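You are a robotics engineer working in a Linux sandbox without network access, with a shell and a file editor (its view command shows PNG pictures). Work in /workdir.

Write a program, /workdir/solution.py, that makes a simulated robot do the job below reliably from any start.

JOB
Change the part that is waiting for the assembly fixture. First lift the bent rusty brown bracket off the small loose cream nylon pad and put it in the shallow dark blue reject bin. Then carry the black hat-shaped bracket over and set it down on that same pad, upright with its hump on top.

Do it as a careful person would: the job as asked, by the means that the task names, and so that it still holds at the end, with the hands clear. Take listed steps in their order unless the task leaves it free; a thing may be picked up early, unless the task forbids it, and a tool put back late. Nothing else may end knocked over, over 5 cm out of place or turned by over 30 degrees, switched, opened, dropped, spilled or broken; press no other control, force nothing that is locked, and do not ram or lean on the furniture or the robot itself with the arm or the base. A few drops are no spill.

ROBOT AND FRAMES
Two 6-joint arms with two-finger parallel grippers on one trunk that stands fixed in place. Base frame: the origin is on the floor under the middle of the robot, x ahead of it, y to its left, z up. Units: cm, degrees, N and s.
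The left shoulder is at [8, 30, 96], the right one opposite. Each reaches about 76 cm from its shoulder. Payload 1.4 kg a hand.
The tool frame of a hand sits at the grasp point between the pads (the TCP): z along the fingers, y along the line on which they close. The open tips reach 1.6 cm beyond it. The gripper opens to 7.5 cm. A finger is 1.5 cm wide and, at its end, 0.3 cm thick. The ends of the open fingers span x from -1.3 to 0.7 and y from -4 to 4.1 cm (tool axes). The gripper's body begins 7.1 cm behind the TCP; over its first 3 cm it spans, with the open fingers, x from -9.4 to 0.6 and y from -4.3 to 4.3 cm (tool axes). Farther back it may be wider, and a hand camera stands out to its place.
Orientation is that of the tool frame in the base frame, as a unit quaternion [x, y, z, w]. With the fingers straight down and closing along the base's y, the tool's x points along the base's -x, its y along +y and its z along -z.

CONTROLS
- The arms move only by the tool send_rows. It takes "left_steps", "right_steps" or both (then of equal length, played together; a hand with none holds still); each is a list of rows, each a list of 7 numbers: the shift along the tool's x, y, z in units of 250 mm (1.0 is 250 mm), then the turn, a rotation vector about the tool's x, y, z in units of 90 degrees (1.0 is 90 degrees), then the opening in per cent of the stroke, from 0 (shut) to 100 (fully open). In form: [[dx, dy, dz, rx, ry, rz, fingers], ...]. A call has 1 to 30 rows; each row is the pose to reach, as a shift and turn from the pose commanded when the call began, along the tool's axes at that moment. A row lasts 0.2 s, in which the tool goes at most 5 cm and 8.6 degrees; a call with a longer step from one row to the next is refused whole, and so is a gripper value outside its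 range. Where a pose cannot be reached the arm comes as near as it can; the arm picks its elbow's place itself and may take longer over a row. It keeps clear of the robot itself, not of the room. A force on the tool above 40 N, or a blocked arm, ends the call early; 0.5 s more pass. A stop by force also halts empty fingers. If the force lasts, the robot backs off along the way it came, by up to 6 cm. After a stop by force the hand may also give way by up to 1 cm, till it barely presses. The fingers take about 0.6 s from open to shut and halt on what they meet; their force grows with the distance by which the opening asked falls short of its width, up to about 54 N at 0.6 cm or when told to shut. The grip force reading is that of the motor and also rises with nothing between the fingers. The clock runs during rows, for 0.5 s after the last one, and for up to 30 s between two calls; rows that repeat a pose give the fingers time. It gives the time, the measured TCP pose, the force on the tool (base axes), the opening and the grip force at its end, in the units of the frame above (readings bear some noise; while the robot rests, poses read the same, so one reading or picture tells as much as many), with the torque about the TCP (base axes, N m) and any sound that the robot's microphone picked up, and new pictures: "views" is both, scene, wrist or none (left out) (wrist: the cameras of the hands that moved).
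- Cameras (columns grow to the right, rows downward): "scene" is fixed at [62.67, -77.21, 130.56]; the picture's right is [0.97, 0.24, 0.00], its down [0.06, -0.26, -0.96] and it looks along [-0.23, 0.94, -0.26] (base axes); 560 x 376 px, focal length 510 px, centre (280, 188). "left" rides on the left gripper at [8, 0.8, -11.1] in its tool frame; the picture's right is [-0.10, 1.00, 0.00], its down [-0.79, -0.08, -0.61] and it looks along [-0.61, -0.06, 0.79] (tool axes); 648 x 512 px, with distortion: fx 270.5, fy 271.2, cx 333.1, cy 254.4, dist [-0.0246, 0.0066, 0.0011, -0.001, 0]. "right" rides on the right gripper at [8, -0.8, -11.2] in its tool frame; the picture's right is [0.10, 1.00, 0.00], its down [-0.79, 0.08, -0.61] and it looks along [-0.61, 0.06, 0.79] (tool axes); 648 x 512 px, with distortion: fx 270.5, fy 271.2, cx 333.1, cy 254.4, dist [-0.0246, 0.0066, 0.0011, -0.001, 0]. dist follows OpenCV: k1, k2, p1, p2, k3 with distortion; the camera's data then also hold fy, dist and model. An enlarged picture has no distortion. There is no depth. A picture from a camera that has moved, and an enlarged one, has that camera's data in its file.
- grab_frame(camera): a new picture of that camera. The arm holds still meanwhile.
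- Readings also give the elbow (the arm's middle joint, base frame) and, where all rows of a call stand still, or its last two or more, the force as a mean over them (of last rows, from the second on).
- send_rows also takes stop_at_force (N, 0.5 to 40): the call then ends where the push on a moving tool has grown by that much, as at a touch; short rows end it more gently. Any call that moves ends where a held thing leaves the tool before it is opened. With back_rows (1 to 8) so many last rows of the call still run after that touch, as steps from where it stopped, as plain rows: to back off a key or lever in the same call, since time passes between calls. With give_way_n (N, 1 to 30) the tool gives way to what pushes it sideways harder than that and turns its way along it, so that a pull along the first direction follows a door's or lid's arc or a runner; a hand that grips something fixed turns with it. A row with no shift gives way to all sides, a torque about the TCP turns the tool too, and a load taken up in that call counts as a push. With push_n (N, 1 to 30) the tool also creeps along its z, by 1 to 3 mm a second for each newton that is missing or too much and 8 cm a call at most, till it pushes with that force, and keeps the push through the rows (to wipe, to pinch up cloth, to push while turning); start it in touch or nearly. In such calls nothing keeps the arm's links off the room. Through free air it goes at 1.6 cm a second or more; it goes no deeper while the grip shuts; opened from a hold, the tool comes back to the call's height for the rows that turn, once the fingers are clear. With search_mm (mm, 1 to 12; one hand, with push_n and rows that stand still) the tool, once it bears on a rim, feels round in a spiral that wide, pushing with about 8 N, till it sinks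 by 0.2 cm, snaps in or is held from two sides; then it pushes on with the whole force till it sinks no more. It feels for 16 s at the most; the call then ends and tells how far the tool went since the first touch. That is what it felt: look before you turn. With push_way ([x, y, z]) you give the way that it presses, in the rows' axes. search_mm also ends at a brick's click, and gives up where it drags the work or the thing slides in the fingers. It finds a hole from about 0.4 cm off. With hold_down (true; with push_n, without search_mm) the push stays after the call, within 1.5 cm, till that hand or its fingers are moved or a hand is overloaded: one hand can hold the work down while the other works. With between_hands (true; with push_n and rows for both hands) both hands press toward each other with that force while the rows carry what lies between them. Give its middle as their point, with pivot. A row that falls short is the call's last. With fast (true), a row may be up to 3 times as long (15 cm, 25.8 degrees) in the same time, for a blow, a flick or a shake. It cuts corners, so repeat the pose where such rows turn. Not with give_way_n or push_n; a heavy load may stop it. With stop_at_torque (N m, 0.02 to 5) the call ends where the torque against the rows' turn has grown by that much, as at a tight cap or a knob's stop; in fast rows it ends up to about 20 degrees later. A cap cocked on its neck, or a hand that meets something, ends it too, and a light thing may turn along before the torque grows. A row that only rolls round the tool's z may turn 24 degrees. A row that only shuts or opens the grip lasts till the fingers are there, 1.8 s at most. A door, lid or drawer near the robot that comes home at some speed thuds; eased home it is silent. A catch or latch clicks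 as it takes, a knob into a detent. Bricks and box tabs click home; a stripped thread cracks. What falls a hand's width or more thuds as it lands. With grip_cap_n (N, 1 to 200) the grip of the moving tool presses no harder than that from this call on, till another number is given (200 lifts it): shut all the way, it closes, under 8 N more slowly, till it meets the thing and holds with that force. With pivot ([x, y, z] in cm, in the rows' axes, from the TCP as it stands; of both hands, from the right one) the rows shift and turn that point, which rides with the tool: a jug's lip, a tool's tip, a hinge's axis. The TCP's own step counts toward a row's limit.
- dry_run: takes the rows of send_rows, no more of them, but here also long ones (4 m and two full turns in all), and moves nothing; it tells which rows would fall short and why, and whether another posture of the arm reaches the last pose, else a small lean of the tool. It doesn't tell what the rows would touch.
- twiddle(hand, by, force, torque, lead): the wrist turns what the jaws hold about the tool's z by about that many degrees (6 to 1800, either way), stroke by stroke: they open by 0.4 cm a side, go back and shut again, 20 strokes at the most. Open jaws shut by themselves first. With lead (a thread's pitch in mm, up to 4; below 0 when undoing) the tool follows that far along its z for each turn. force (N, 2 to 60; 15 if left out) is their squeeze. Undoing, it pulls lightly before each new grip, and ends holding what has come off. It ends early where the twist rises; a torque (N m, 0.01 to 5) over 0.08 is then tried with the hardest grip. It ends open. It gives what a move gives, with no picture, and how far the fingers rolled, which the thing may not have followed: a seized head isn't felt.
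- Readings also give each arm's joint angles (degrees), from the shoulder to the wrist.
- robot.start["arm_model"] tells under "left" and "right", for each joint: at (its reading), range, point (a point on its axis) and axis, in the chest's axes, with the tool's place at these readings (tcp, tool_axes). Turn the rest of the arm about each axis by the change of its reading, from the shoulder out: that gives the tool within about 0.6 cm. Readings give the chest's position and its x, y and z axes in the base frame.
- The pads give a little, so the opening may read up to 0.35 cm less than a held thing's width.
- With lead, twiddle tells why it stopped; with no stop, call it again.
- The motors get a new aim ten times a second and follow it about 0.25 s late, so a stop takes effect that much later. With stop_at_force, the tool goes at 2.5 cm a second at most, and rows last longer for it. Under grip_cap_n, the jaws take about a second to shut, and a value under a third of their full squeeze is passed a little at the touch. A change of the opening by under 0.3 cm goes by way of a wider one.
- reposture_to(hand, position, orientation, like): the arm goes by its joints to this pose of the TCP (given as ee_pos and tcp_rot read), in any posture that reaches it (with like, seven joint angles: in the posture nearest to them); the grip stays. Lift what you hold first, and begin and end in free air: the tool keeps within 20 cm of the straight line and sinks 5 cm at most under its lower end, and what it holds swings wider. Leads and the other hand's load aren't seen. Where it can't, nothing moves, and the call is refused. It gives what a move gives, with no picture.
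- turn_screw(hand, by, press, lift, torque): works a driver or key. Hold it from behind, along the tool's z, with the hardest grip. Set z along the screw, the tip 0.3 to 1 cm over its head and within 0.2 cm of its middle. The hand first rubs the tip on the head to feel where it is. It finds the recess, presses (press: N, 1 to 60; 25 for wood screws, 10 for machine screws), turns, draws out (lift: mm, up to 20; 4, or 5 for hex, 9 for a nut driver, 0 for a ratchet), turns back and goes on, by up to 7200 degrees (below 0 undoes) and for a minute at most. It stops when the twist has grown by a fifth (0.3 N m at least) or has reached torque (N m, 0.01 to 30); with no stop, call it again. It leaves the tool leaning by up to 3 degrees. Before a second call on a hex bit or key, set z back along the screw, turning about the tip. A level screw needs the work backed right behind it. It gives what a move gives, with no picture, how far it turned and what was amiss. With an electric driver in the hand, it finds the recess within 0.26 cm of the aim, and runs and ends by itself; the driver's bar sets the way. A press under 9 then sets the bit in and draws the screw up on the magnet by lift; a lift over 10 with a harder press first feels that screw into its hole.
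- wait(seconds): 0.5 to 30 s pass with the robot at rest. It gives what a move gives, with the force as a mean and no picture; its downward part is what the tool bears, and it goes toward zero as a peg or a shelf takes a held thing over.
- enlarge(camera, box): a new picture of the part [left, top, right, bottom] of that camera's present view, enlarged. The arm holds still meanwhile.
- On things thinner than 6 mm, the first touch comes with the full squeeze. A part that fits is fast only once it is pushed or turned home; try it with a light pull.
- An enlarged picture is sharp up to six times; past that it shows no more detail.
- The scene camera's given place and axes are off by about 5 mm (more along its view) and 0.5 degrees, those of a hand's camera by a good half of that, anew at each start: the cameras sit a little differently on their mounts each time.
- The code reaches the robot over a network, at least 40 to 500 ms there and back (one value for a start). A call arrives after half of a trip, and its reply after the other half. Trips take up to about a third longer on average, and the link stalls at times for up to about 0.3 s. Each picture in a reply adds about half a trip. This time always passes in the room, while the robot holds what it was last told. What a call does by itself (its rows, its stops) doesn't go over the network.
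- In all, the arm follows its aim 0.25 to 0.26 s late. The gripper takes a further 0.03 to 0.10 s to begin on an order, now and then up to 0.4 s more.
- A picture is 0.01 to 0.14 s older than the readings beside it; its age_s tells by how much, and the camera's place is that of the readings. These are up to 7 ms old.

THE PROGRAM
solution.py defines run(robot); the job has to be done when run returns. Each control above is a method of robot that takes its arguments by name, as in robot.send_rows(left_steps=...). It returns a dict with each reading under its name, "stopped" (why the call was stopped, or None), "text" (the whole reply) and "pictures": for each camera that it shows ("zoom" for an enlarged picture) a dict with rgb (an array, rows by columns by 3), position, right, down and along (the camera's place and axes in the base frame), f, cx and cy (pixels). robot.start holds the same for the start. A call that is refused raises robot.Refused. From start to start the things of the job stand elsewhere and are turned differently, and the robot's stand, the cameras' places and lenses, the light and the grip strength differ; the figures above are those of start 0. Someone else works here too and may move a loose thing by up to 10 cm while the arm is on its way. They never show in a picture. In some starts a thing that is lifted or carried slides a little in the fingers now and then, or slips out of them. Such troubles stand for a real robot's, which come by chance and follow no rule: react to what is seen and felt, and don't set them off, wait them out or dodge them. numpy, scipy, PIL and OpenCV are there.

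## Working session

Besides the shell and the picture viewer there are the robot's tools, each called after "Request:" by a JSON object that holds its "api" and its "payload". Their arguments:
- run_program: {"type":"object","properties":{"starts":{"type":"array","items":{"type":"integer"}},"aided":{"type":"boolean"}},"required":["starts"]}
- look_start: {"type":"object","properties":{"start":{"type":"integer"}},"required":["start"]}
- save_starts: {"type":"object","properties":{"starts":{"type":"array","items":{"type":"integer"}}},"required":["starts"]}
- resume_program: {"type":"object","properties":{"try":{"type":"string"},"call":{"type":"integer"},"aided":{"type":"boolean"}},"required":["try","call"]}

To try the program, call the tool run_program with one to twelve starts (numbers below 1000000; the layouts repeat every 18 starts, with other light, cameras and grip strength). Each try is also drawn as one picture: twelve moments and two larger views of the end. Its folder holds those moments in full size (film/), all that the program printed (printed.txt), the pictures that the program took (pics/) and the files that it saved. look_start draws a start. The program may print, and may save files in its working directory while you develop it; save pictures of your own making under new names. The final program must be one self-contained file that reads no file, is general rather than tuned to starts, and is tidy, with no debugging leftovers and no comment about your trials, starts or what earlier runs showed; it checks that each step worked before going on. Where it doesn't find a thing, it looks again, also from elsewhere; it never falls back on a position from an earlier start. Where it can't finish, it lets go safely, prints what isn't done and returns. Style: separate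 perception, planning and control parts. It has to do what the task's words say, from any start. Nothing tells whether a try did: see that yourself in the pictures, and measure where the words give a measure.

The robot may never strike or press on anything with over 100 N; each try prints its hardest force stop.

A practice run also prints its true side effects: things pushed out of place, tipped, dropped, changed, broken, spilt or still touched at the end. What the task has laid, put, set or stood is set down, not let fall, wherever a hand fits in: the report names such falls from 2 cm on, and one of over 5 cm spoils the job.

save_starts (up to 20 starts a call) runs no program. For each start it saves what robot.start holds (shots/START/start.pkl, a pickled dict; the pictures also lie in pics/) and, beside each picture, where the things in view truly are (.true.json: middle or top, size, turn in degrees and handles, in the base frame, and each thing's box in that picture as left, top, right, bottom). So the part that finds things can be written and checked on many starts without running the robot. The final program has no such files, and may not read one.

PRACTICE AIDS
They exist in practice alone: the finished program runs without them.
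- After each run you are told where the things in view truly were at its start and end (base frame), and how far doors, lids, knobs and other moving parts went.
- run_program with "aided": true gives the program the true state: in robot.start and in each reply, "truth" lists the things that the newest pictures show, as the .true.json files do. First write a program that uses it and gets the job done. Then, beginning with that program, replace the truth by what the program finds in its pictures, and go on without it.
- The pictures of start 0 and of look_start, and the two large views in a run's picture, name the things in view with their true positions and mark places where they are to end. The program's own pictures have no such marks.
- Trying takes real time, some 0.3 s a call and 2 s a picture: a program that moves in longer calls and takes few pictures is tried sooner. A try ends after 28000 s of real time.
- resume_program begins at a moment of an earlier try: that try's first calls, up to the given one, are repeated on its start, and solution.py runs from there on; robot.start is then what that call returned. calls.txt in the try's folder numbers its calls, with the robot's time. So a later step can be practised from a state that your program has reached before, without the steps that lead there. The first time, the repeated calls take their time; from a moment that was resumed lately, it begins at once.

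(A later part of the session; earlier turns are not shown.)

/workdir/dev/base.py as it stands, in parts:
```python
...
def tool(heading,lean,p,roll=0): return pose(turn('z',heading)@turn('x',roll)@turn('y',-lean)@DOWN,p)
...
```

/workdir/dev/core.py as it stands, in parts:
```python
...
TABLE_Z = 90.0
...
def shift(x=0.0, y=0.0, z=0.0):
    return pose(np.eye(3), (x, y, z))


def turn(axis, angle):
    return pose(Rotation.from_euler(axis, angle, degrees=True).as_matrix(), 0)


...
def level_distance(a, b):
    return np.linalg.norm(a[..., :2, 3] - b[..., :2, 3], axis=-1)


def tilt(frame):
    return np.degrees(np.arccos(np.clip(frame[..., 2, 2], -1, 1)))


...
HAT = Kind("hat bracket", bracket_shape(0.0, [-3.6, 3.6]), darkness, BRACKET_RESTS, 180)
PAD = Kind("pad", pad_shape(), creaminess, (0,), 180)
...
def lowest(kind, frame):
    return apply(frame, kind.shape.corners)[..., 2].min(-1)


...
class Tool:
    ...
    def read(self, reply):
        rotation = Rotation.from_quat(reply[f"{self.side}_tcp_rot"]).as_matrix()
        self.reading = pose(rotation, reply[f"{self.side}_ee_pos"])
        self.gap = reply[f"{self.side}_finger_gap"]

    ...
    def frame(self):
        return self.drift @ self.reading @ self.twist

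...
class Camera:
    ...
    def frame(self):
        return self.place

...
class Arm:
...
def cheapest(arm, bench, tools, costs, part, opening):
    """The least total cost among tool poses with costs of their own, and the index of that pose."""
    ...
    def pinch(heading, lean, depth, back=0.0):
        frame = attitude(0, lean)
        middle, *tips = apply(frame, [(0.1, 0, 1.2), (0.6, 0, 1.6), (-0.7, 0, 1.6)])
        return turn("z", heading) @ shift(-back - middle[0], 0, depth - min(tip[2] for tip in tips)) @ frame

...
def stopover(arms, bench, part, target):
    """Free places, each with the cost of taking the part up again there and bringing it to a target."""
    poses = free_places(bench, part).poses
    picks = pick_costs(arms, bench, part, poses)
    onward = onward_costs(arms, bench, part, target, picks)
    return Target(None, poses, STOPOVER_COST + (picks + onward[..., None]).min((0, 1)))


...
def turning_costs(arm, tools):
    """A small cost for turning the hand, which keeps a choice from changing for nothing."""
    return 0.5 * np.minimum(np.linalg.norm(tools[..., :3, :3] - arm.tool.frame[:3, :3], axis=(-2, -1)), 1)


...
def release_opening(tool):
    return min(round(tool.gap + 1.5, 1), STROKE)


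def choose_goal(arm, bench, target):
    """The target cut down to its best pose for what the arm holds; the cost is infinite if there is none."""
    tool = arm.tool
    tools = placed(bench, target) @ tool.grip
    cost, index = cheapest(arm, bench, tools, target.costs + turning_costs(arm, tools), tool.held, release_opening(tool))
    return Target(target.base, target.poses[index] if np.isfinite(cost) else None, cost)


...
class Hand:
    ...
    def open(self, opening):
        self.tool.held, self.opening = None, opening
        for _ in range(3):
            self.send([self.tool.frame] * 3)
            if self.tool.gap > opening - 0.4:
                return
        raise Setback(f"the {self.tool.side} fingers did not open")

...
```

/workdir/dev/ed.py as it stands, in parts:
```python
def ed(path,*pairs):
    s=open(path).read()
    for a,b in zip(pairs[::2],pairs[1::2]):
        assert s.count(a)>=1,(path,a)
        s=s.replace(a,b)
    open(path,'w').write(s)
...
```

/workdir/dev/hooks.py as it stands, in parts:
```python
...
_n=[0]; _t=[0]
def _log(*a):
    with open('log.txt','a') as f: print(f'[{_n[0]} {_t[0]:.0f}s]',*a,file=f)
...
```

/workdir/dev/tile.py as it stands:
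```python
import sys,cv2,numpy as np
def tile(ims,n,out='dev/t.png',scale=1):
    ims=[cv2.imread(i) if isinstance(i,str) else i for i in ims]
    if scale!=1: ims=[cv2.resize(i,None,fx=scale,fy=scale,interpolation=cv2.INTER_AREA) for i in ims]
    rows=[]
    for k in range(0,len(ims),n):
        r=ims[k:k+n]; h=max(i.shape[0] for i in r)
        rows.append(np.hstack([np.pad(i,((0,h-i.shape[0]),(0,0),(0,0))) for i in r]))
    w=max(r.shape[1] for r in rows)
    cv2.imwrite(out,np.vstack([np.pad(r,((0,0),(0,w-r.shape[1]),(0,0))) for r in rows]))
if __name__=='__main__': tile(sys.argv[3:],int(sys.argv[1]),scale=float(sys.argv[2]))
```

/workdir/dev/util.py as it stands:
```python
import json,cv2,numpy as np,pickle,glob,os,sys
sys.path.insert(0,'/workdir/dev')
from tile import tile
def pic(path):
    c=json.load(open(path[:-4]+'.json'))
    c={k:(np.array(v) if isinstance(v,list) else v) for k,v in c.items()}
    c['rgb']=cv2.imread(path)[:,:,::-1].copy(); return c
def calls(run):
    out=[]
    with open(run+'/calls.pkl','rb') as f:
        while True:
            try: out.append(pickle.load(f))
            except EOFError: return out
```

```bash
cd /workdir; cat dev/p5_plan.py dev/p6_control.py
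```

```text
# ======================================================================================
# Planning
# ======================================================================================

DOWN = pose(np.diag([-1, 1, -1]), 0)
OPENING = 6.4
HOVER = 5.0
LEAST_SPARE, GOOD_SPARE = 0.8, 2.5
LEAST_ROOM, GOOD_ROOM = 0.0, 3.0
STOPOVER_COST = 2.0

# A grasp is the tool's pose in the bracket's frame. A target is a set of poses for a bracket, each with its cost,
# in the frame of the thing that is its base (None: in the base frame).
Grasp = namedtuple("Grasp", "frame cost opening parts", defaults=(OPENING, (RUSTY, HAT)))
Target = namedtuple("Target", "base poses costs")


def attitude(heading, lean):
    """The tool's orientation with the fingers leaning from straight down toward a heading."""
    return turn("z", heading) @ turn("y", -lean) @ DOWN


def backed_off(tool, height):
    """The tool pose raised within the plane of its fingers."""
    closing = tool[:3, 1]
    return shift(*height * unit((0, 0, 1) - closing * closing[2])) @ tool


def grasp_error(tool, wanted):
    """How far a tool pose is from the wanted one: along the finger pads, across them and in height."""
    miss, closing = (tool - wanted)[:3, 3], wanted[:3, 1]
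    return miss @ unit(np.cross(closing, (0, 0, 1))), miss @ closing, miss[2]


class Arm:
    """What an arm can reach."""

    def __init__(self, start, tool):
        model = start["arm_model"][tool.side]
        chest = pose(np.transpose(start["chest axes"]), start["chest position"])
        swivel, shoulder, _, elbow, bend, cross, roll = np.array(model["point"])
        wrist = roll + np.multiply(model["axis"][6], (cross - roll) @ model["axis"][6])
        self.tool = tool
        self.foot = apply(chest, [(*swivel[:2], shoulder[2])])[0]
        self.shoulder = np.linalg.norm((shoulder - swivel)[:2])
        self.upper, self.fore, self.neck = np.linalg.norm([elbow - shoulder, bend - elbow, wrist - bend], axis=1)
        self.wrist = model["tool_axes"] @ (wrist - model["tcp"])
        bent = np.degrees(np.arccos(unit(bend - elbow) @ unit(wrist - bend)))
        self.most_bend = bent + model["range"][4][1] - model["at"][4]
        self.most_roll = model["range"][6][1]

    def heading(self, point):
        return np.degrees(np.arctan2(point[1] - self.foot[1], point[0] - self.foot[0]))

    def spare(self, frames):
        """About how far (cm) each tool pose is from the arm's limits; negative beyond them."""
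        frames = self.tool.as_read(frames)
        wrist = apply(frames, [self.wrist])[..., 0, :] - self.foot
        out = unit(wrist * (1, 1, 0))
        pitch = np.arctan2((frames[..., :3, 2] * out).sum(-1), frames[..., 2, 2]) % (2 * np.pi)
        ahead = (wrist * out).sum(-1) - self.shoulder - self.neck * np.sin(pitch)
        above = wrist[..., 2] - self.neck * np.cos(pitch)
        span = np.hypot(ahead, above)
        fold = np.arccos(np.clip((span ** 2 + self.fore ** 2 - self.upper ** 2) / (2 * span * self.fore), -1, 1))
        bend = np.degrees(pitch - np.arctan2(ahead, above) - fold)
        facing = (frames[..., :3, 0] * out).sum(-1) * np.cos(pitch) - frames[..., 2, 0] * np.sin(pitch)
        roll = np.degrees(np.arccos(np.clip(facing, -1, 1)))
        return np.min([self.upper + self.fore - span, span - 15, (self.most_bend - bend) / 3,
                       (self.most_roll - roll) / 10], axis=0)

    def within_reach(self, frame):
        """The tool pose, leant outward as far as the arm needs to get there."""
        axis = unit(np.cross(frame[:3, 3] - self.foot, (0, 0, 1)))
        leant = np.repeat(frame[None], 160, axis=0)
        leant[:, :3, :3] = Rotation.from_rotvec(np.outer(np.arange(160) / 2, axis), degrees=True).as_matrix() @ frame[:3, :3]
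        return leant[np.minimum(self.spare(leant), LEAST_SPARE).argmax()]


def outline_points(kind):
    low, high = kind.shape.corners.min(0), kind.shape.corners.max(0)
    return np.array(box(np.linspace(low[0], high[0], 5), (low[1], high[1]), (low[2], high[2])))


def hand_room(bench, tools, part, opening):
    """The room round the hand at each tool pose, not counting the part that it handles.

    Near the fingertips, which the hand camera guides, a gap to the table or the pad counts for more.
    """
    points = apply(tools, hand_points(opening))
    weight = np.clip(12 / np.linalg.norm(hand_points(opening)[:, ::2], axis=1), 1, 6)
    gaps = [(points[..., 2] - TABLE_Z) * weight]
    gaps += [bench.distance(kind, points) * (weight if kind is PAD else 1) for kind in bench.poses if kind is not part]
    if bench.back is not None:
        gaps.append(bench.fixture_distance(points))
    return np.min(gaps, axis=(0, -1))


def part_room(bench, frames, part):
    points = apply(frames, outline_points(part))
    return np.min([bench.distance(kind, points) for kind in bench.poses if kind is not part], axis=(0, -1))


def shortfall(value, least, good):
    """A cost that is nil where a value is good, grows below that and is infinite below the least."""
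    return np.where(value < least, np.inf, np.square(np.maximum(good - value, 0) / (good - least)))


def reach_costs(arm, tools):
    """The cost of each tool pose for its nearness to the arm's limits and for how far it leans."""
    return 1.2 * shortfall(arm.spare(tools), LEAST_SPARE, GOOD_SPARE) + shortfall(tilt(tools), 122, 160)


def room_costs(bench, tools, part, opening):
    return 10 * shortfall(hand_room(bench, tools, part, opening), LEAST_ROOM, GOOD_ROOM)


def cheapest(arm, bench, tools, costs, part, opening):
    """The least total cost among tool poses with costs of their own, and the index of that pose."""
    costs, best = costs + reach_costs(arm, tools), (np.inf, 0)
    order = np.argsort(costs)
    for first in range(0, len(order), 200):
        batch = order[first:first + 200]
        if costs[batch[0]] >= best[0]:
            break
        totals = costs[batch] + room_costs(bench, tools[batch], part, opening)
        best = min(best, (totals.min(), batch[totals.argmin()]))
    return best


def bracket_grasps():
    """Ways to hold a bracket.

    They are: across its width, from the hump's side or from the hollow side; by the walls of its hump; and from
    the tip of a bent flange to the far wall, a tight fit that lets the hand lean sideways.
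    """
    def pinch(heading, lean, depth, back=0.0):
        frame = attitude(0, lean)
        middle, *tips = apply(frame, [(0.1, 0, 1.2), (0.6, 0, 1.6), (-0.7, 0, 1.6)])
        return turn("z", heading) @ shift(-back - middle[0], 0, depth - min(tip[2] for tip in tips)) @ frame

    def spanning(heading, lean, roll):
        corners = apply(turn("y", -roll), RUSTY.shape.corners)
        shoulder = apply(turn("y", -roll), [(-2.16, 0, BRACKET_HEIGHT / 2)])[0]
        return turn("y", roll) @ shift((shoulder[0] + corners[:, 0].max()) / 2) @ pinch(heading, lean, shoulder[2] - 1.1)

    grasps = []
    for heading in (0, 180):
        for lean in range(0, 60, 4):
            steep = 0.02 * max(20 - lean, 0)
            grasps.append(Grasp(pinch(heading, lean, -0.45), steep))
            grasps.append(Grasp(pinch(heading + 90, lean, -0.1), steep + 0.3))
            grasps.append(Grasp(spanning(heading + 90, lean, 19), steep + 2.0, STROKE, (RUSTY,)))
        for lean in range(10, 56, 8):
            grasps.append(Grasp(shift(x=-2.3) @ turn("x", 180) @ pinch(heading, lean, -0.3), 1.0))
        grasps += [Grasp(pinch(heading + 90, lean, -0.1), 1.0) for lean in (-50, -40, -30, -15, 70, 80, 90)]
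        grasps += [Grasp(pinch(heading + 90, lean, 0.2, 1.3), 1.0) for lean in (105, 120, 130)]
    return grasps


def bin_target():
    """Poses of the rusty bracket on the bin's floor: flat, or on one edge, from which it tips flat."""
    empty = Bench()
    empty.poses[BIN] = shift(z=TABLE_Z + BIN_HEIGHT / 2)
    spots = np.array([shift(x, y) @ turn("z", yaw) for x, y, yaw in
                      box(np.linspace(-5, 5, 11), np.linspace(-10.5, 10.5, 8), range(0, 360, 18))])
    slopes = [(turn("x", angle), (angle / 30) ** 2) for angle in range(-36, 37, 12)]
    slopes += [(turn("y", angle), abs(angle) / 15) for angle in (-19, -10, 10)]
    slopes += [(turn("x", angle), 2.0) for angle in (90, -90, 180)]
    poses = np.concatenate([spots @ resting(RUSTY, slope, TABLE_Z + BIN_FLOOR) for slope, _ in slopes])
    costs = np.repeat([cost for _, cost in slopes], len(spots))
    costs += 5 * shortfall(part_room(empty, poses, RUSTY), 1.5, GOOD_ROOM + 0.5)
    able = np.isfinite(costs)
    return Target(BIN, inverse(empty.poses[BIN]) @ poses[able], costs[able])


def pad_target():
    """Poses of the hat on the pad. Laid across, it would drop over the pad; along a diagonal it bears best."""
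    yaws = np.arange(0, 360, 4)
    skew = np.abs((yaws + 90) % 180 - 90)
    poses = np.array([shift(z=(PAD_HEIGHT + BRACKET_HEIGHT) / 2) @ turn("z", yaw) for yaw in yaws])
    return Target(PAD, poses[skew <= 60], np.square((skew[skew <= 60] - 34) / 22))


GRASPS = bracket_grasps()


def pick_costs(arms, bench, part, frames):
    """The cost of taking a part up at each of its poses, by arm, grasp and pose."""
    table = np.full((len(arms), len(GRASPS), len(frames)), np.inf)
    for (a, arm), (g, grasp) in product(enumerate(arms), enumerate(GRASPS)):
        if part in grasp.parts:
            tools = frames @ grasp.frame
            table[a, g] = grasp.cost + reach_costs(arm, tools)
            able = np.isfinite(table[a, g])
            if able.any():
                table[a, g, able] += room_costs(bench, tools[able], part, grasp.opening)
    return table


def placed(bench, target):
    return target.poses if target.base is None else bench.poses[target.base] @ target.poses


def onward_costs(arms, bench, part, target, picks):
    """The cost of bringing a part to a target, by arm and grasp, for those that can take it up."""
    table, frames = np.full(picks.shape[:2], np.inf), placed(bench, target)
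    for a, g in np.argwhere(np.isfinite(picks).any(-1)):
        table[a, g] = cheapest(arms[a], bench, frames @ GRASPS[g].frame, target.costs, part, GRASPS[g].opening)[0]
    return table


def free_places(bench, part):
    """Poses on the open table in front of the fixture where a part can be put down upright."""
    xs, ys = bench.back - np.array([17.5, 14, 10]), bench.poses[PAD][1, 3] + np.arange(-24, 25, 2)
    poses = np.array([shift(x, y, TABLE_Z + BRACKET_HEIGHT / 2) @ turn("z", yaw)
                      for x, y, yaw in box(xs, ys, range(0, 360, 15))])
    poses = poses[part_room(bench, poses, part) > 2.5]
    return Target(None, poses, np.zeros(len(poses)))


def stopover(arms, bench, part, target):
    """Free places, each with the cost of taking the part up again there and bringing it to a target."""
    poses = free_places(bench, part).poses
    picks = pick_costs(arms, bench, part, poses)
    onward = onward_costs(arms, bench, part, target, picks)
    return Target(None, poses, STOPOVER_COST + (picks + onward[..., None]).min((0, 1)))


def plan_pick(arms, bench, part, target):
    """Which arm is to take a part, and where it is to bring it first; None if there is no way."""
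    picks = pick_costs(arms, bench, part, bench.poses[part][None])

    def option(first):
        totals = (picks[..., 0] + onward_costs(arms, bench, part, first, picks)).min(1)
        return totals.min(), totals.argmin(), first

    best = option(target)
    if best[0] > picks.min() + STOPOVER_COST:
        best = min(best, option(stopover(arms, bench, part, target)), key=lambda choice: choice[0])
    return best[1:] if np.isfinite(best[0]) else None


def turning_costs(arm, tools):
    """A small cost for turning the hand, which keeps a choice from changing for nothing."""
    return 0.5 * np.minimum(np.linalg.norm(tools[..., :3, :3] - arm.tool.frame[:3, :3], axis=(-2, -1)), 1)


def choose_grasp(arm, bench, part, target):
    """The best grasp for bringing a part to a target; None if there is none."""
    picks = pick_costs([arm], bench, part, bench.poses[part][None])
    costs = picks[0, :, 0] + onward_costs([arm], bench, part, target, picks)[0]
    costs += turning_costs(arm, bench.poses[part] @ np.array([grasp.frame for grasp in GRASPS]))
    return GRASPS[costs.argmin()] if np.isfinite(costs.min()) else None


def release_opening(tool):
    return min(round(tool.gap + 1.5, 1), STROKE)


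def choose_goal(arm, bench, target):
    """The target cut down to its best pose for what the arm holds; the cost is infinite if there is none."""
    tool = arm.tool
    tools = placed(bench, target) @ tool.grip
    cost, index = cheapest(arm, bench, tools, target.costs + turning_costs(arm, tools), tool.held, release_opening(tool))
    return Target(target.base, target.poses[index] if np.isfinite(cost) else None, cost)


def leg(arm, start, end):
    """Tool poses along a straight line, with heading, roll and lean changing evenly."""
    ends = [np.append(frame[:3, 3], Rotation.from_matrix((frame @ DOWN)[:3, :3]).as_euler("ZXY"))
            for frame in (start, end)]
    distance, angle = separation(start, end)
    steps = np.linspace(*ends, 2 + int(max(distance, angle / 4)))[1:]
    return [arm.within_reach(pose(Rotation.from_euler("ZXY", step[3:]).as_matrix(), step[:3]) @ DOWN) for step in steps]


def route(arm, bench, end, opening):
    """Legs from where the hand is to a pose: up, across and down, no higher than the things between ask for."""
    tool, start, options = arm.tool, arm.tool.frame, []
    for extra, bow in sorted(product(range(0, 17, 2), (0, 6, 12)), key=sum):
        tops = [raised(frame, max(start[2, 3], end[2, 3]) + extra - frame[2, 3]) for frame in (start, end)]
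        stations = [tops[0], *(shift(x=-bow) @ top for top in tops if bow), tops[1]]
        across = [leg(arm, a, b) for a, b in zip(stations, stations[1:])]
        tools = np.concatenate([[arm.within_reach(tops[0])], *across])
        room = hand_room(bench, tools, tool.held, opening).min()
        if tool.held:
            room = min(room, part_room(bench, tools @ inverse(tool.grip), tool.held).min())
        options.append((room - (extra + bow) / 50, [leg(arm, start, tops[0]), *across, leg(arm, tops[1], end)]))
        if room >= GOOD_ROOM:
            return options[-1][1]
    room, legs = max(options, key=lambda option: option[0])
    return legs if room > 1 else None


def home_pose(arm):
    return shift(arm.foot[0] + 18.5, arm.foot[1], TABLE_Z + 15) @ attitude(0, 12)


def viewpoint(arm, bench, point):
    """A tool pose high over the table from which the hand camera sees a point, and its cost."""
    toward = shift(point[0], point[1], TABLE_Z + 16) @ turn("z", arm.heading(point))
    tools = np.array([arm.within_reach(toward @ shift(x, y) @ attitude(heading, 15))
                      for x, y, heading in box(range(-20, 9, 4), (-6, 0, 6), (-35, 0, 35))])
    sight = apply(inverse(tools), [point])[:, 0] - CAMERA_PLACE
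    costs = 6 * (1 - unit(sight)[:, 2]) + np.linalg.norm(sight, axis=1) / 20
    costs += shortfall(arm.spare(tools), 0.5, LEAST_SPARE) + shortfall(tilt(tools), 115, 160)
    costs += shortfall(hand_room(bench, tools, None, STROKE), GOOD_ROOM, 2 * GOOD_ROOM)
    if BIN in bench.poses:
        lines = np.linspace(point, apply(tools, [CAMERA_PLACE])[:, 0], 20)
        costs += np.maximum(GOOD_ROOM - bench.distance(BIN, lines).min(0), 0)
    return tools[costs.argmin()], costs.min()


# ======================================================================================
# Control
# ======================================================================================

TRAVEL_PACE, CAREFUL_PACE = (2.8, 6.0), (0.6, 3.0)
GUARD_FORCE, TOUCH_FORCE, GRIP_FORCE = 22, 12, 35


class Setback(Exception):
    """A step went wrong; the job may go on after another look."""


class GiveUp(Exception):
    """The job cannot be finished."""


def paced(frames, pace):
    """A path cut into rows that start and end softly; pace is the most cm and degrees in a row."""
    steps = [offset(a, b) for a, b in zip(frames, frames[1:])]
    effort = np.cumsum([0] + [np.max(np.linalg.norm(step.reshape(2, 3), axis=1) / pace) + 1e-6 for step in steps])
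    eased = (1 - np.cos(np.linspace(0, np.pi, int(np.pi / 2 * effort[-1]) + 3)[1:])) / 2
    marks = np.minimum(np.interp(eased * effort[-1], effort, range(len(frames))), len(steps) - 1e-6)
    return [displaced(frames[int(mark)], steps[int(mark)] * (mark % 1)) for mark in marks]


class Hand:
    """One arm with its gripper and camera."""

    def __init__(self, robot, side, bench):
        self.robot, self.bench = robot, bench
        self.tool = Tool(robot.start, side)
        self.camera = HandCamera(robot, self.tool)
        self.arm = Arm(robot.start, self.tool)
        self.opening = STROKE

    def send(self, frames, **options):
        """Play tool poses as rows; gives the reason if the robot stopped early."""
        tool = self.tool
        steps = inverse(tool.reading) @ tool.as_read(np.array(frames))
        turns = Rotation.from_matrix(steps[:, :3, :3]).as_rotvec(degrees=True)
        rows = np.column_stack([steps[:, :3, 3] / 25, turns / 90, np.full(len(steps), 100 * self.opening / STROKE)])
        try:
            reply = self.robot.send_rows(**{f"{tool.side}_steps": rows.tolist()}, **options)
        except self.robot.Refused as refusal:
            raise Setback(f"a move was refused ({refusal})") from None
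        tool.read(reply)
        if tool.held and tool.gap < BRACKET_WIDTH - 1:
            lost, tool.held = tool.held, None
            self.bench.poses[lost] = self.bench.grounded(lost, tool.load, 45)
            raise Setback(f"the {lost.name} has left the fingers")
        return reply["stopped"]

    def follow(self, path, pace, **options):
        rows = paced([self.tool.frame, *path], pace)
        for first in range(0, len(rows), 30):
            stopped = self.send(rows[first:first + 30], **options)
            if stopped:
                return stopped
        return None

    def move(self, path, pace=TRAVEL_PACE):
        """Follow a path through free air."""
        if np.less(separation(self.tool.frame, path[-1]), (0.7, 3)).all():
            return
        stopped = self.follow(path, pace)
        if stopped or separation(self.tool.frame, path[-1])[0] > 3:
            raise Setback(f"the {self.tool.side} hand did not get through ({stopped or 'it fell short'})")

    def travel(self, end):
        """Go to a pose over and round whatever is in the way."""
        legs = route(self.arm, self.bench, end, round(max(self.opening, self.tool.gap), 1))
        if legs is None:
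            raise Setback(f"the {self.tool.side} hand has no clear way")
        for path in legs:
            self.move(path)

    def glide(self, end, force):
        return self.follow(leg(self.arm, self.tool.frame, end), CAREFUL_PACE, stop_at_force=force)

    def settle(self, end, tolerance=0.2):
        """Go slowly and straight to a pose, and make up for what the soft joints leave over."""
        end, stops = self.arm.within_reach(end), 0
        for _ in range(4):
            if np.less(separation(self.tool.frame, end), (tolerance, 2)).all():
                return
            stops += bool(self.glide(end, GUARD_FORCE))
            if stops > 1:
                raise Setback(f"the {self.tool.side} hand has met something")

    def touch_down(self, end, press):
        """Lower the held thing to a pose and a little beyond; gives the height that it stays above the pose."""
        for _ in range(2):
            self.glide(raised(end, -press), TOUCH_FORCE)
            left = self.tool.frame[2, 3] - end[2, 3]
            if left < 0.3:
                break
        return left

    def lift(self, height):
        self.move(leg(self.arm, self.tool.frame, raised(self.tool.frame, height)), (1.0, 3.0))

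    def seize(self, kind):
        """Shut the fingers on a thing, and check by their gap that they have it."""
        opening, self.opening = self.opening, 0.0
        self.send([self.tool.frame] * 6, grip_cap_n=GRIP_FORCE)
        if not BRACKET_WIDTH - 0.6 < self.tool.gap < opening - 0.3:
            self.open(opening)
            raise Setback(f"the fingers did not close on the {kind.name}")
        self.tool.held, self.tool.grip = kind, inverse(self.bench.poses[kind]) @ self.tool.frame

    def open(self, opening):
        self.tool.held, self.opening = None, opening
        for _ in range(3):
            self.send([self.tool.frame] * 3)
            if self.tool.gap > opening - 0.4:
                return
        raise Setback(f"the {self.tool.side} fingers did not open")

    def stand_by(self):
        """Draw back from the table's edge and rise above it."""
        home = home_pose(self.arm)
        back = shift(x=min(home[0, 3] - self.tool.frame[0, 3], 0)) @ self.tool.frame
        for station in (back, raised(back, home[2, 3] - back[2, 3]), home):
            self.move(leg(self.arm, self.tool.frame, station))

    def go_home(self):
        if separation(self.tool.frame, home_pose(self.arm))[0] > 3:
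            self.travel(home_pose(self.arm))
```

```bash
cd /workdir; cat dev/p7_job.py dev/hooks.py dev/show.py dev/ed.py; ls runs/008_start6 runs/008_start6/pics
```

```text
# ======================================================================================
# The job
# ======================================================================================

class Job:
    ATTEMPTS = 10

    def __init__(self, robot):
        self.bench = Bench()
        self.scene = Camera(robot, "scene")
        self.hands = [Hand(robot, side, self.bench) for side in SIDES]
        self.arms = [hand.arm for hand in self.hands]
        self.hand = self.hands[0]

    def use(self, index):
        """Hand the work to one hand; the other keeps out of its way."""
        if self.hand is not self.hands[index]:
            self.hand.go_home()
        self.hand = self.hands[index]
        return self.hand

    def cameras(self, kind):
        """Bring one camera after another to where it may see a thing."""
        bench = self.bench
        self.hand.go_home()
        yield self.scene
        middle = (bench.back or 56) - 10
        points = [bench.poses[near][:3, 3] for near in (kind, BIN if kind is RUSTY else None) if near in bench.poses]
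        for x, y, _ in points + [(middle, y, 0) for y in (-15, -38, 8, 30, -27, -3, 50)]:
            frames, costs = zip(*(viewpoint(arm, bench, np.array([x, y, TABLE_Z + 1.5])) for arm in self.arms))
            if np.isfinite(min(costs)):
                self.use(np.argmin(costs)).travel(frames[np.argmin(costs)])
                yield self.hand.camera

    def spot(self, camera, kind):
        """Search a camera's view for a thing and note where it is; False if it doesn't show clearly."""
        found = search(camera, self.bench, kind)
        if not shown(found, PLAUSIBLE if kind is BIN else 0.62):
            return False
        if camera is self.scene:
            self.bench.poses[kind] = self.bench.grounded(kind, found.pose, 5)
        else:
            pad = self.bench.poses.get(PAD, found.pose)
            propped = kind in (RUSTY, HAT) and level_distance(pad, found.pose) < 7
            self.bench.poses[kind] = self.bench.grounded(kind, found.pose, 4 if propped else 14)
        return True

    def locate(self, kind):
        if not any(self.spot(camera, kind) for camera in self.cameras(kind)):
            raise GiveUp(f"no camera finds the {kind.name}")

    def survey(self):
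        for hand in self.hands:
            hand.stand_by()
        self.locate(BIN)
        self.locate(RUSTY)
        self.bench.poses[PAD] = pad_under(self.bench.poses[RUSTY])
        self.bench.back = self.bench.poses[PAD][0, 3] + 3
        self.locate(HAT)

    def review(self, kind):
        """Check with the scene camera that a thing is where it was; gives whether it has been moved."""
        known, blockers = self.bench.poses[kind], self.bench.blockers(kind, self.hand.tool.held)
        there = track(self.scene.zoom(known[:3, 3], 1.8 * kind.shape.radius), kind, known, 1.5, blockers, 1)
        if not shown(there, CLEAR):
            elsewhere = search(self.scene, self.bench, kind)
            there = elsewhere if shown(elsewhere, there.support + 0.1) else there
        moved = shown(there, 0.45 if kind is BIN else CLEAR) and level_distance(there.pose, known) > 2
        if moved:
            self.bench.poses[kind] = self.bench.grounded(kind, there.pose, 5)
        return moved

    def glance(self, kind, reach):
        """Look with the hand camera where a thing should be; a held part is measured in the same picture."""
        camera, tool, known = self.hand.camera, self.hand.tool, self.bench.poses[kind]
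        view = camera.grab() if kind is BIN else camera.zoom((known[:3, 3] + tool.frame[:3, 3]) / 2, 10)
        blockers = camera.blockers() + self.bench.blockers(kind, tool.held)
        if tool.held:
            regauge(view, camera)
            blockers.append((tool.held.shape, tool.load))
        return track(view, kind, known, reach, blockers)

    def sight(self, kind, reach):
        """Bring the hand and a thing near it into agreement; False if its camera doesn't show the thing."""
        found = self.glance(kind, reach)
        frame = self.hand.tool.align(found.pose, self.bench.poses[kind]) if shown(found) else None
        if frame is not None:
            self.bench.poses[kind] = frame
        return frame is not None

    def pick(self, part, target):
        """Take a part up, looking at it anew at each stage of the way down."""
        hand, bench = self.hand, self.bench

        def look(reach):
            if not self.sight(part, reach):
                raise Setback(f"the {part.name} is not where it was")

        def choose():
            grasp = choose_grasp(hand.arm, bench, part, target)
            if grasp is None:
                raise Setback(f"the {hand.tool.side} hand has no grasp on the {part.name}")
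            hand.opening = grasp.opening
            return grasp.frame

        hand.travel(backed_off(bench.poses[part] @ choose(), HOVER))
        look(4.0)
        grip = choose()
        hover = hand.arm.within_reach(backed_off(bench.poses[part] @ grip, HOVER))
        if np.greater(separation(hand.tool.frame, hover), (2.5, 20)).any():
            hand.travel(hover)
            look(2.5)
        hand.settle(backed_off(bench.poses[part] @ grip, 2.4), 0.4)
        look(2.0)
        hand.settle(backed_off(bench.poses[part] @ grip, 2.0))
        for _ in range(3):
            hand.settle(bench.poses[part] @ grip)
            look(1.5)
            along, across, up = np.abs(grasp_error(hand.tool.frame, bench.poses[part] @ grip))
            if along < 0.7 and across < 0.4 and up < 0.3:
                hand.seize(part)
                hand.lift(HOVER)
                return
            if max(along, across, up) > 1.2:
                break
        raise Setback(f"the fingers did not get round the {part.name}")

    def aim(self, target):
        goal = choose_goal(self.hand.arm, self.bench, target)
        if not np.isfinite(goal.costs):
            raise Setback(f"the {self.hand.tool.held.name} cannot be set down as it is held")
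        return goal

    def tool_at(self, goal):
        return placed(self.bench, goal) @ self.hand.tool.grip

    def carry(self, target):
        """Bring the held part over its target, following that if it is moved; gives the goal there."""
        hand, base = self.hand, target.base
        height = BIN_HEIGHT + 3 if base is BIN else HOVER + 2
        for _ in range(4):
            hand.travel(raised(self.tool_at(self.aim(target)), height))
            if base is None:
                regauge(hand.camera.zoom(hand.tool.frame[:3, 3], 9), hand.camera)
            elif not self.sight(base, 3.5):
                if self.review(base):
                    continue
                if base is PAD:
                    raise Setback("the pad is not where it was")
            goal = self.aim(target)
            hover = hand.arm.within_reach(raised(self.tool_at(goal), height))
            if np.less(separation(hand.tool.frame, hover), (3.5, 25)).all():
                return goal
        raise Setback(f"the {hand.tool.held.name} did not come over its place")

    def place(self, target):
        """Set the held part down at a target, let go and check that it lies there."""
        hand, bench, part = self.hand, self.bench, self.hand.tool.held
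        goal = self.carry(target)
        if goal.base is BIN:
            for height in (BIN_HEIGHT + 2, 7):
                hand.settle(raised(self.tool_at(goal), height), 0.5)
                if self.review(BIN):
                    raise Setback("the bin has moved")
        hand.settle(raised(self.tool_at(goal), 1.5), 0.3)
        if goal.base is PAD:
            found = self.glance(PAD, 0.6)
            if found.seen > 0.15 and found.support < 0.3:
                raise Setback("the pad is not under the hat bracket")
            hand.settle(raised(self.tool_at(goal), 1.0))
        else:
            regauge(hand.camera.zoom(hand.tool.frame[:3, 3], 9), hand.camera)
        if hand.touch_down(self.tool_at(goal), 0.25 if goal.base is PAD else 0.6) > 1.0:
            raise Setback(f"the {part.name} did not come down")
        bench.poses[part] = bench.grounded(part, hand.tool.load, 45)
        hand.open(release_opening(hand.tool))
        hand.lift(HOVER)
        found = self.glance(part, 2.5)
        if not shown(found):
            raise Setback(f"the {part.name} does not show where it was set down")
        bench.poses[part] = bench.grounded(part, found.pose, 6 if goal.base is PAD else 14)

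    def recover(self, part):
        """After a setback: get the hand clear and see anew where things are."""
        hand, bench = self.hand, self.bench
        hand.lift(max(TABLE_Z + 14 - hand.tool.frame[2, 3], 0))
        self.review(BIN)
        if hand.tool.held is HAT:
            found = search(hand.camera, bench, PAD, [(HAT.shape, hand.tool.load)])
            if shown(found, CLEAR):
                bench.poses[PAD] = bench.grounded(PAD, found.pose, 45)
            else:
                self.review(PAD)
        elif not hand.tool.held:
            hand.open(OPENING)
            if not self.spot(hand.camera, part):
                self.locate(part)

    def arrived(self, part):
        frame = self.bench.poses[part]
        if part is RUSTY:
            return self.bench.in_bin(frame)
        return tilt(frame) < 1 and lowest(HAT, frame) > TABLE_Z + 1 and level_distance(frame, self.bench.poses[PAD]) < 1.3

    def bring(self, part, target):
        """Bring a part to its target, by way of the table if it takes another hand or grasp."""
        unsure = False
        for _ in range(self.ATTEMPTS):
            try:
                if unsure:
                    self.recover(part)
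                if self.hand.tool.held:
                    first = plan_place(self.hand.arm, self.arms, self.bench, target)
                elif self.arrived(part):
                    return
                else:
                    plan = plan_pick(self.arms, self.bench, part, target)
                    if plan is None:
                        raise GiveUp(f"no hand can take the {part.name} from where it lies to its place")
                    self.use(plan[0])
                    first = plan[1]
                    self.pick(part, first)
                self.place(first)
                unsure = False
            except Setback as setback:
                print(f"Looking again: {setback}.")
                unsure = True
        raise GiveUp(f"too many setbacks with the {part.name}")

    def withdraw(self):
        """Put down what a hand still holds, and get the hands clear."""
        try:
            if self.hand.tool.held:
                self.place(free_places(self.bench, self.hand.tool.held))
            self.hand.go_home()
        except Setback as setback:
            print(f"The hands may not be clear: {setback}.")


def run(robot):
    job = Job(robot)
    to_do = ["the rusty bracket is not in the reject bin", "the hat bracket is not on the pad"]
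    try:
        job.survey()
        job.bring(RUSTY, bin_target())
        to_do.pop(0)
        job.bring(HAT, pad_target())
        print("Done: the rusty bracket is in the reject bin and the hat bracket stands on the pad.")
    except (GiveUp, Setback, robot.Refused) as reason:
        print(f"Not done: {' and '.join(to_do)} ({reason}).")
    job.withdraw()


# ---- development hooks ----
import pickle, time, traceback, os
np.set_printoptions(suppress=True, linewidth=200)
_n=[0]; _t=[0]
def _log(*a):
    with open('log.txt','a') as f: print(f'[{_n[0]} {_t[0]:.0f}s]',*a,file=f)
def _hl(T):
    e=Rotation.from_matrix((T@DOWN)[:3,:3]).as_euler('ZXY',degrees=True); return f'{T[:3,3].round(1)} h{e[0]:.0f} r{e[1]:.0f} l{-e[2]:.0f}'
def _ob(T):
    return 'None' if T is None else f'{T[:3,3].round(1)} y{np.degrees(np.arctan2(T[1,0],T[0,0])):.0f} t{tilt(T):.0f}'
class _Rec:
    def __init__(s,robot): s._r=robot; s.start=robot.start; s.Refused=robot.Refused
    def __getattr__(s,name):
        def call(**kw):
            _n[0]+=1; r=getattr(s._r,name)(**kw); _t[0]=r.get('t',_t[0]); s.last=r
            odd=[k for k in r if k not in s.start and 'mean' not in k]
            if odd: _log('   ODD',{k:r[k] for k in odd})
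            return r
        return call
_send=Hand.send
def _s(self,frames,**o):
    try: return _send(self,frames,**o)
    finally:
        r=self.robot.last; e=offset(frames[-1],self.tool.frame)
        _log('    mv',self.tool.side[0],len(frames),_hl(frames[-1]),'err',e[:3].round(1),f'{np.linalg.norm(e[3:]):.0f} gap',self.tool.gap,'F',np.round(r.get(self.tool.side+'_wrist_force',0)),r.get('stopped') or '')
Hand.send=_s
_depth=[0]
def _wrapfit(name):
    fn=globals()[name]
    def w(view,kind,guess,*a,**k):
        _depth[0]+=1
        try: f=fn(view,kind,guess,*a,**k)
        finally: _depth[0]-=1
        if not _depth[0]:
            d=offset(guess,f.pose) if name=='track' else None
            _log('  ',name,kind.name,_ob(f.pose),f's{f.support:.2f} v{f.seen:.2f}','' if d is None else f'd{d[:3].round(1)} {d[3:].round()}')
            with open('fits.pkl','ab') as fh:
                bl=[x for x in a if isinstance(x,list)]
                pickle.dump(dict(n=_n[0],name=name,kind=kind.name,frame=view.frame,guess=guess,pose=f.pose,support=f.support,seen=f.seen,args=[x for x in a if not isinstance(x,list)],blockers=[(s.solids,p) for s,p in (bl[0] if bl else [])]),fh)
        return f
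    globals()[name]=w
_wrapfit('track'); _wrapfit('identify')
_fo=finger_offset
def finger_offset(v,g):
    F=_fo(v,g); _log('   fingers',g,None if F is None else F[:3,3].round(2)); return F
_al=Tool.align
def _a(s,seen,known):
    r=_al(s,seen,known); _log('   align',s.side[0],'FAIL' if r is None else 'same' if np.allclose(r,known,atol=1e-3) else 'SLID','drift',s.drift[:3,3].round(1),'twist',offset(np.eye(4),s.twist)[3:].round()); return r
Tool.align=_a
_cg=choose_grasp
def choose_grasp(arm,b,part,t):
    g=_cg(arm,b,part,t)
    if g: T=b.poses[part]@g.frame; _log('GRASP',part.name,arm.tool.side,_hl(T),f'op{g.opening} c{g.cost:.1f} sp{arm.spare(T):.1f} rm{hand_room(b,T,part,g.opening):.1f}')
    return g
_go=choose_goal
def choose_goal(arm,b,t):
    g=_go(arm,b,t)
    if g.poses is not None: P=placed(b,g); T=P@arm.tool.grip; _log('GOAL',g.base and g.base.name,_hl(T),_ob(P),f'c{g.costs:.1f} sp{arm.spare(T):.1f} rm{hand_room(b,T,arm.tool.held,release_opening(arm.tool)):.1f}')
    return g
def _si(s,m): Exception.__init__(s,m); _log('SETBACK',m)
Setback.__init__=_si
_run=run
def run(robot):
    try: _run(_Rec(robot)); _log('END')
    except Exception: _log(traceback.format_exc()); raise
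from util import *
import core as S
from core import *
from draw import overlay
K={k.name:k for k in (RUSTY,HAT,PAD,BIN)}
def fits(run):
    out=[]
    with open(run+'/fits.pkl','rb') as f:
        while True:
            try: d=pickle.load(f)
            except EOFError: return out
            d['kind']=K[d['kind']]; d['run']=run; out.append(d)
def load(d):
    p=glob.glob(f"{d['run']}/pics/{d['n']:03d}_*.png")[0]
    return View(pic(p),d['frame']),[(Shape(s),T) for s,T in d['blockers']]
def draw(d,P=None):
    v,bl=load(d); im=overlay(S,v,[(d['kind'].shape,d['pose'] if P is None else P)],blockers=bl)
    cv2.putText(im,f"{d['run'].split('start')[1]}:{d['n']} {d['kind'].name[:5]} {d['support']:.2f}",(5,30),0,1,(0,0,255),2); return im
if __name__=='__main__':
    ims=[]
    for a in sys.argv[1:]:
        s,ns=a.split(':'); run=sorted(glob.glob(f'runs/*_start{s}'))[-1]
        ims+=[draw(d) for d in fits(run) if not ns or str(d['n']) in ns.split(',')]
    n=2 if len(ims)<3 else 3 if len(ims)<7 else 4 if len(ims)<13 else 5
    tile(ims,n,scale={2:.9,3:.65,4:.55,5:.47}[n])
def ed(path,*pairs):
    s=open(path).read()
    for a,b in zip(pairs[::2],pairs[1::2]):
        assert s.count(a)>=1,(path,a)
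        s=s.replace(a,b)
    open(path,'w').write(s)
def between(path,a,b,new):
    s=open(path).read(); i=s.index(a); j=s.index(b,i+1) if b else len(s)
    open(path,'w').write(s[:i]+new+s[j:])
runs/008_start6:
calls.txt
film
film.png
fits.pkl
log.txt
pics
printed.txt
solution.py

runs/008_start6/pics:
000_left.json
000_left.png
000_right.json
000_right.png
000_scene.json
000_scene.png
007_scene.json
007_scene.png
008_zoom.json
008_zoom.png
009_scene.json
009_scene.png
010_zoom.json
010_zoom.png
011_zoom.json
011_zoom.png
012_zoom.json
012_zoom.png
013_zoom.json
013_zoom.png
014_scene.json
014_scene.png
015_zoom.json
015_zoom.png
019_zoom.json
019_zoom.png
023_zoom.json
023_zoom.png
027_zoom.json
027_zoom.png
```

```bash
cd /workdir; grep -v ODD runs/008_start6/log.txt; cat runs/008_start6/calls.txt | cut -c1-150; cat dev/util.py dev/draw.py
```

```text
[1 2s]     mv l 5 [ 24.5  30.  103.3] h-0 r-0 l4 err [ 0.1 -0.1  0. ] 0 gap 7.51 F [2. 1. 2.] 
[2 3s]     mv l 3 [ 24.5  30.  105. ] h-0 r-0 l9 err [-0.1  0.  -0.2] 1 gap 7.51 F [-2. -1. -4.] 
[3 4s]     mv l 2 [ 24.5  30.  105. ] h-0 r0 l12 err [-0.1  0.   0.3] 0 gap 7.51 F [ 3. -1.  3.] 
[4 6s]     mv r 3 [ 23.7 -46.3 105. ] h-0 r-5 l5 err [ 0.1  0.  -0.2] 1 gap 7.51 F [-1.  0. -2.] 
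[5 9s]     mv r 11 [ 24.5 -30.  105. ] h-0 r-0 l12 err [ 0.  -0.1  0. ] 1 gap 7.51 F [ 2. -1.  2.] 
[7 9s]    identify reject bin [43.4 26.9 94.9] y166 t1 s0.81 v1.00 
[9 9s]    identify rusty bracket [52.8 -5.9 91.5] y-90 t11 s0.65 v0.90 
[10 9s]    identify rusty bracket [52.9 -5.8 91.6] y-90 t11 s0.65 v1.00 
[11 9s]    identify rusty bracket [36.6 21.3 92.3] y-153 t7 s0.52 v0.54 
[12 9s]    identify rusty bracket [32.7 20.  91.2] y-177 t8 s0.64 v0.32 
[14 9s]    identify hat bracket [ 41.5 -24.8  90.8] y125 t0 s0.87 v1.00 
[14 9s] GRASP rusty bracket left [52.1 -5.6 93.5] h0 r-11 l36 op6.4 c0.3 sp2.4 rm3.9
[15 24s]     mv l 26 [ 52.1  -4.6 105.3] h-2 r-16 l43 err [-0.1  0.4  0.6] 0 gap 6.41 F [-5.  5. -4.] 
[16 26s]     mv l 6 [52.1 -4.6 98.4] h0 r-11 l36 err [ 0.3 -0.2  0.3] 1 gap 6.41 F [-10.  10.  -5.] 
[17 26s]    fingers 6.41 [-0.36 -0.26 -0.14]
[17 26s]    track rusty bracket [53.  -6.  92.1] y-93 t10 s0.88 v1.00 d[ 0.3 -0.2  0.1] [ 2. -0. -3.]
[17 26s]    align l same drift [-0.3  0.3 -0.1] twist [-1. -0. -3.]
[17 26s] GRASP rusty bracket left [52.1 -5.6 93.5] h0 r-11 l40 op6.4 c0.3 sp3.2 rm3.9
[18 30s]     mv l 9 [52.1 -5.1 95.8] h0 r-11 l40 err [-0.1  0.1 -1.3] 2 gap 6.41 F [ 6. -6.  2.] 
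[19 32s]     mv l 5 [52.1 -5.1 95.8] h0 r-11 l40 err [-0.  -0.1 -0.2] 0 gap 6.41 F [ 6. -4. -1.] 
[20 32s]    fingers 6.41 [-0.37 -0.26 -0.13]
[20 32s]    track rusty bracket [52.8 -5.9 92.1] y-90 t12 s0.90 v0.97 d[ 0.  -0.1  0.1] [-0. -0. -0.]
[20 32s]    align l same drift [-0.4  0.3 -0.3] twist [-1. -0. -3.]
[21 34s]     mv l 7 [52.1 -5.6 93.5] h0 r-11 l40 err [-0.1  0.1  0.3] 1 gap 6.41 F [ 2. -1.  0.] 
[22 36s]     mv l 2 [52.1 -5.6 93.5] h0 r-11 l40 err [-0.  -0.   0.2] 0 gap 6.41 F [ 5. -4.  1.] 
[23 36s]    track rusty bracket [52.8 -5.9 91.9] y-89 t11 s0.93 v0.94 d[ 0.1  0.  -0. ] [0. 0. 1.]
[23 36s]    align l same drift [-0.4  0.3 -0.2] twist [-1. -0. -3.]
[23 36s] Traceback (most recent call last):
  File "solution.py", line 1465, in run
    try: _run(_Rec(robot)); _log('END')
         ~~~~^^^^^^^^^^^^^
  File "solution.py", line 1393, in run
    job.bring(RUSTY, bin_target())
    ~~~~~~~~~^^^^^^^^^^^^^^^^^^^^^
  File "solution.py", line 1370, in bring
    self.pick(part, first)
    ~~~~~~~~~^^^^^^^^^^^^^
  File "solution.py", line 1267, in pick
    along, across, up = np.abs(grasp_error(hand.tool.frame, bench.poses[part] @ grip))
                               ^^^^^^^^^^^
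NameError: name 'grasp_error' is not defined

1 1.7 s send_rows
2 3.1 s send_rows
3 4.3 s send_rows
4 5.6 s send_rows
5 8.6 s send_rows
6 8.9 s grab_frame
7 9.4 s enlarge
8 10.0 s grab_frame
9 10.9 s enlarge
10 12.3 s enlarge
11 13.5 s enlarge
12 14.6 s enlarge
13 15.7 s grab_frame
14 16.6 s enlarge
15 24.4 s send_rows
16 26.4 s send_rows
17 26.7 s enlarge
18 29.9 s send_rows
19 31.7 s send_rows
20 31.9 s enlarge
21 34.5 s send_rows
22 35.7 s send_rows
23 36.0 s enlarge
import json,cv2,numpy as np,pickle,glob,os,sys
sys.path.insert(0,'/workdir/dev')
from tile import tile
def pic(path):
    c=json.load(open(path[:-4]+'.json'))
    c={k:(np.array(v) if isinstance(v,list) else v) for k,v in c.items()}
    c['rgb']=cv2.imread(path)[:,:,::-1].copy(); return c
def calls(run):
    out=[]
    with open(run+'/calls.pkl','rb') as f:
        while True:
            try: out.append(pickle.load(f))
            except EOFError: return out
import numpy as np, cv2
def overlay(S,view,items,gamma=.7,blockers=(),im=None):
    if im is None: im=(255*(np.clip(view.rgb[:,:,::-1],0,255)/255.)**gamma).astype(np.uint8).copy()
    for shape,T in items:
        p,px,n,o=S.visible_edges(view,shape,T,[i for i in items if i[0] is not shape]+list(blockers))
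        for q,oo in zip(px,o): cv2.circle(im,tuple(int(round(x*16)) for x in q),14,(0,255,0) if oo else (0,200,255),-1,cv2.LINE_AA,4)
    return im
```

```bash
cd /workdir; cat > dev/names.py <<'E'
import ast,builtins,symtable,sys,re
src=open('/workdir/dev/core.py').read()
top=symtable.symtable(src,'core','exec')
defined={s.get_name() for s in top.get_symbols() if s.is_assigned() or s.is_imported() or s.is_namespace()}|set(dir(builtins))
used=set()
def walk(t):
    for s in t.get_symbols():
        if s.is_referenced() and (s.is_global() or t is top):
            used.add(s.get_name())
            if s.get_name() not in defined and s.get_name()!='__class__': print('UNDEFINED',s.get_name(),'in',t.get_name())
        if t is not top and t.get_type()=='function' and s.is_local() and not s.is_referenced() and s.get_name() not in('_','self') and not s.get_name().startswith('.'):
            def freein(c): return any(s.get_name() in (x.get_frees() if x.get_type()=='function' else ()) or freein(x) for x in c.get_children())
            if not freein(t): print('unused local',s.get_name(),'in',t.get_name())
    for c in t.get_children(): walk(c)
walk(top)
for s in top.get_symbols():
    if s.get_name() not in used and s.get_name()!='run': print('unused',s.get_name())
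tree=ast.parse(src)
attrs={n.attr for n in ast.walk(tree) if isinstance(n,ast.Attribute) and isinstance(n.ctx,ast.Load)}
for c in ast.walk(tree):
    if isinstance(c,ast.ClassDef):
        for f in c.body:
            if isinstance(f,ast.FunctionDef) and f.name not in attrs and not f.name.startswith('__'): print('unused method',c.name,f.name)
for i,l in enumerate(src.splitlines(),1):
    if len(l)>120: print('long',i,len(l),l.strip()[:50])
E
cat > dev/build.sh <<'E'
cd /workdir; cat dev/p[1-9]_*.py > dev/core.py
if [ "$1" = final ]; then cp dev/core.py solution.py; else cat dev/core.py dev/hooks.py > solution.py; fi
python3 dev/names.py; python3 -c "import solution"; rm -rf __pycache__
E
python3 - <<'E'
import sys; sys.path.insert(0,'dev')
from ed import *
ed('dev/p5_plan.py','''def leg(arm, start, end):''','''def plan_place(arm, arms, bench, target):
    """Where an arm is to bring what it holds first: to the target, or to a stopover if it can't get there."""
    if np.isfinite(choose_goal(arm, bench, target).costs):
        return target
    return stopover(arms, bench, arm.tool.held, target)


def leg(arm, start, end):''',
'''        leant[:, :3, :3] = Rotation.from_rotvec(np.outer(np.arange(160) / 2, axis), degrees=True).as_matrix() @ frame[:3, :3]
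''','''        leans = Rotation.from_rotvec(np.outer(np.arange(160) / 2, axis), degrees=True)
        leant[:, :3, :3] = leans.as_matrix() @ frame[:3, :3]
''',
'''        return turn("y", roll) @ shift((shoulder[0] + corners[:, 0].max()) / 2) @ pinch(heading, lean, shoulder[2] - 1.1)
''','''        middle = (shoulder[0] + corners[:, 0].max()) / 2
        return turn("y", roll) @ shift(middle) @ pinch(heading, lean, shoulder[2] - 1.1)
''',
'''    cost, index = cheapest(arm, bench, tools, target.costs + turning_costs(arm, tools), tool.held, release_opening(tool))
''','''    costs = target.costs + turning_costs(arm, tools)
    cost, index = cheapest(arm, bench, tools, costs, tool.held, release_opening(tool))
''')
ed('dev/p7_job.py','''        return tilt(frame) < 1 and lowest(HAT, frame) > TABLE_Z + 1 and level_distance(frame, self.bench.poses[PAD]) < 1.3
''','''        centred = level_distance(frame, self.bench.poses[PAD]) < 1.3
        return centred and tilt(frame) < 1 and lowest(HAT, frame) > TABLE_Z + 1
''')
ed('dev/hooks.py','''            odd=[k for k in r if k not in s.start and 'mean' not in k]
            if odd: _log('   ODD',{k:r[k] for k in odd})
''','''            _p[0]+=len(r.get('pictures') or {})
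            odd=[k for k in r if 'reach' in k or 'sound' in k or 'hear' in k]
            if odd: _log('   ODD',{k:r[k] for k in odd})
''','_n=[0]; _t=[0]','_n=[0]; _t=[0]; _p=[0]','dict(n=_n[0],','dict(n=_n[0],p=_p[0],')
ed('dev/show.py','''    p=glob.glob(f"{d['run']}/pics/{d['n']:03d}_*.png")[0]
''','''    p=sorted([q for q in glob.glob(f"{d['run']}/pics/*.png") if '/000_' not in q],key=lambda q:int(os.path.basename(q).split('_')[0]))[d['p']-1]
''')
E
sh dev/build.sh; grep ODD runs/008_start6/log.txt | head -5 | cut -c1-300
```

```text
unused local most in __init__
unused local profile in bracket_shape
unused local x in bracket_shape
unused local k in bracket_shape
unused local rings in bin_walls
unused local k in bin_walls
unused local points in mirrored
unused local gap in mirrored
unused local view in edge_candidates
unused local lines in edge_candidates
unused local along in edge_candidates
unused local strength in match_outlines
unused local direction in match_outlines
unused local spot in lying_at
unused local step in lying_at
unused local stretch in track
unused local local in box_distance
unused local but in blockers
unused local part in hand_room
unused local points in part_room
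unused local arm in leg
unused local toward in viewpoint
unused local pace in paced
unused local middle in cameras
[1 2s]    ODD {"left joints allow a turn about the tool's z of": [100.0, -100.0]}
[2 3s]    ODD {"left joints allow a turn about the tool's z of": [100.0, -100.0]}
[3 4s]    ODD {"left joints allow a turn about the tool's z of": [130.0, -130.0]}
[4 6s]    ODD {"right joints allow a turn about the tool's z of": [170.0, -80.0]}
[5 9s]    ODD {"right joints allow a turn about the tool's z of": [130.0, -130.0]}
```

Request:
{"api": "run_program", "payload": {"starts": [6]}}

```text
start 6: the program ran to its end; ended at 140 s after 79 calls; force stops 0; side effects: none; picture: runs/009_start6/film.png
truly, at the start (base frame, cm): bent rusty bracket middle [53.0, -6.1, 91.9], turned -90.0 degrees; blue reject bin middle [43.3, 26.5, 95.0], turned -13.0 degrees; black hat bracket middle [41.7, -25.2, 91.1], turned -55.0 degrees; spare nylon rest pad middle [53.0, -6.3, 90.7], turned -90.0 degrees
truly, at the end (base frame, cm): bent rusty bracket middle [41.9, 31.7, 91.5], turned -101.0 degrees; blue reject bin middle [43.3, 26.5, 95.0], turned -13.0 degrees; black hat bracket middle [52.7, -6.3, 92.5], turned -31.0 degrees; spare nylon rest pad middle [52.9, -6.4, 90.7], turned -89.0 degrees; fixture clamp switch middle [63.3, -44.0, 98.8], turned to 0.0 degrees (shut 0.0, open 90.0)
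truly, parts that move: fixture clamp switch turns from 0 (shut) to 90 (open) degrees: 0 at the start, 0 to 0 on the way, 0 at the end; main switch turns from 0 (shut) to 90 (open) degrees: 90 at the start, 90 to 90 on the way, 90 at the end; far clamp switch turns from 0 (shut) to 90 (open) degrees: 90 at the start, 90 to 90 on the way, 90 at the end; gun test button slides from 0 (shut) to 4 (open) mm: -0 at the start, -0 to -0 on the way, -0 at the end
Looking again: the rusty bracket does not show where it was set down.
Done: the rusty bracket is in the reject bin and the hat bracket stands on the pad.
```

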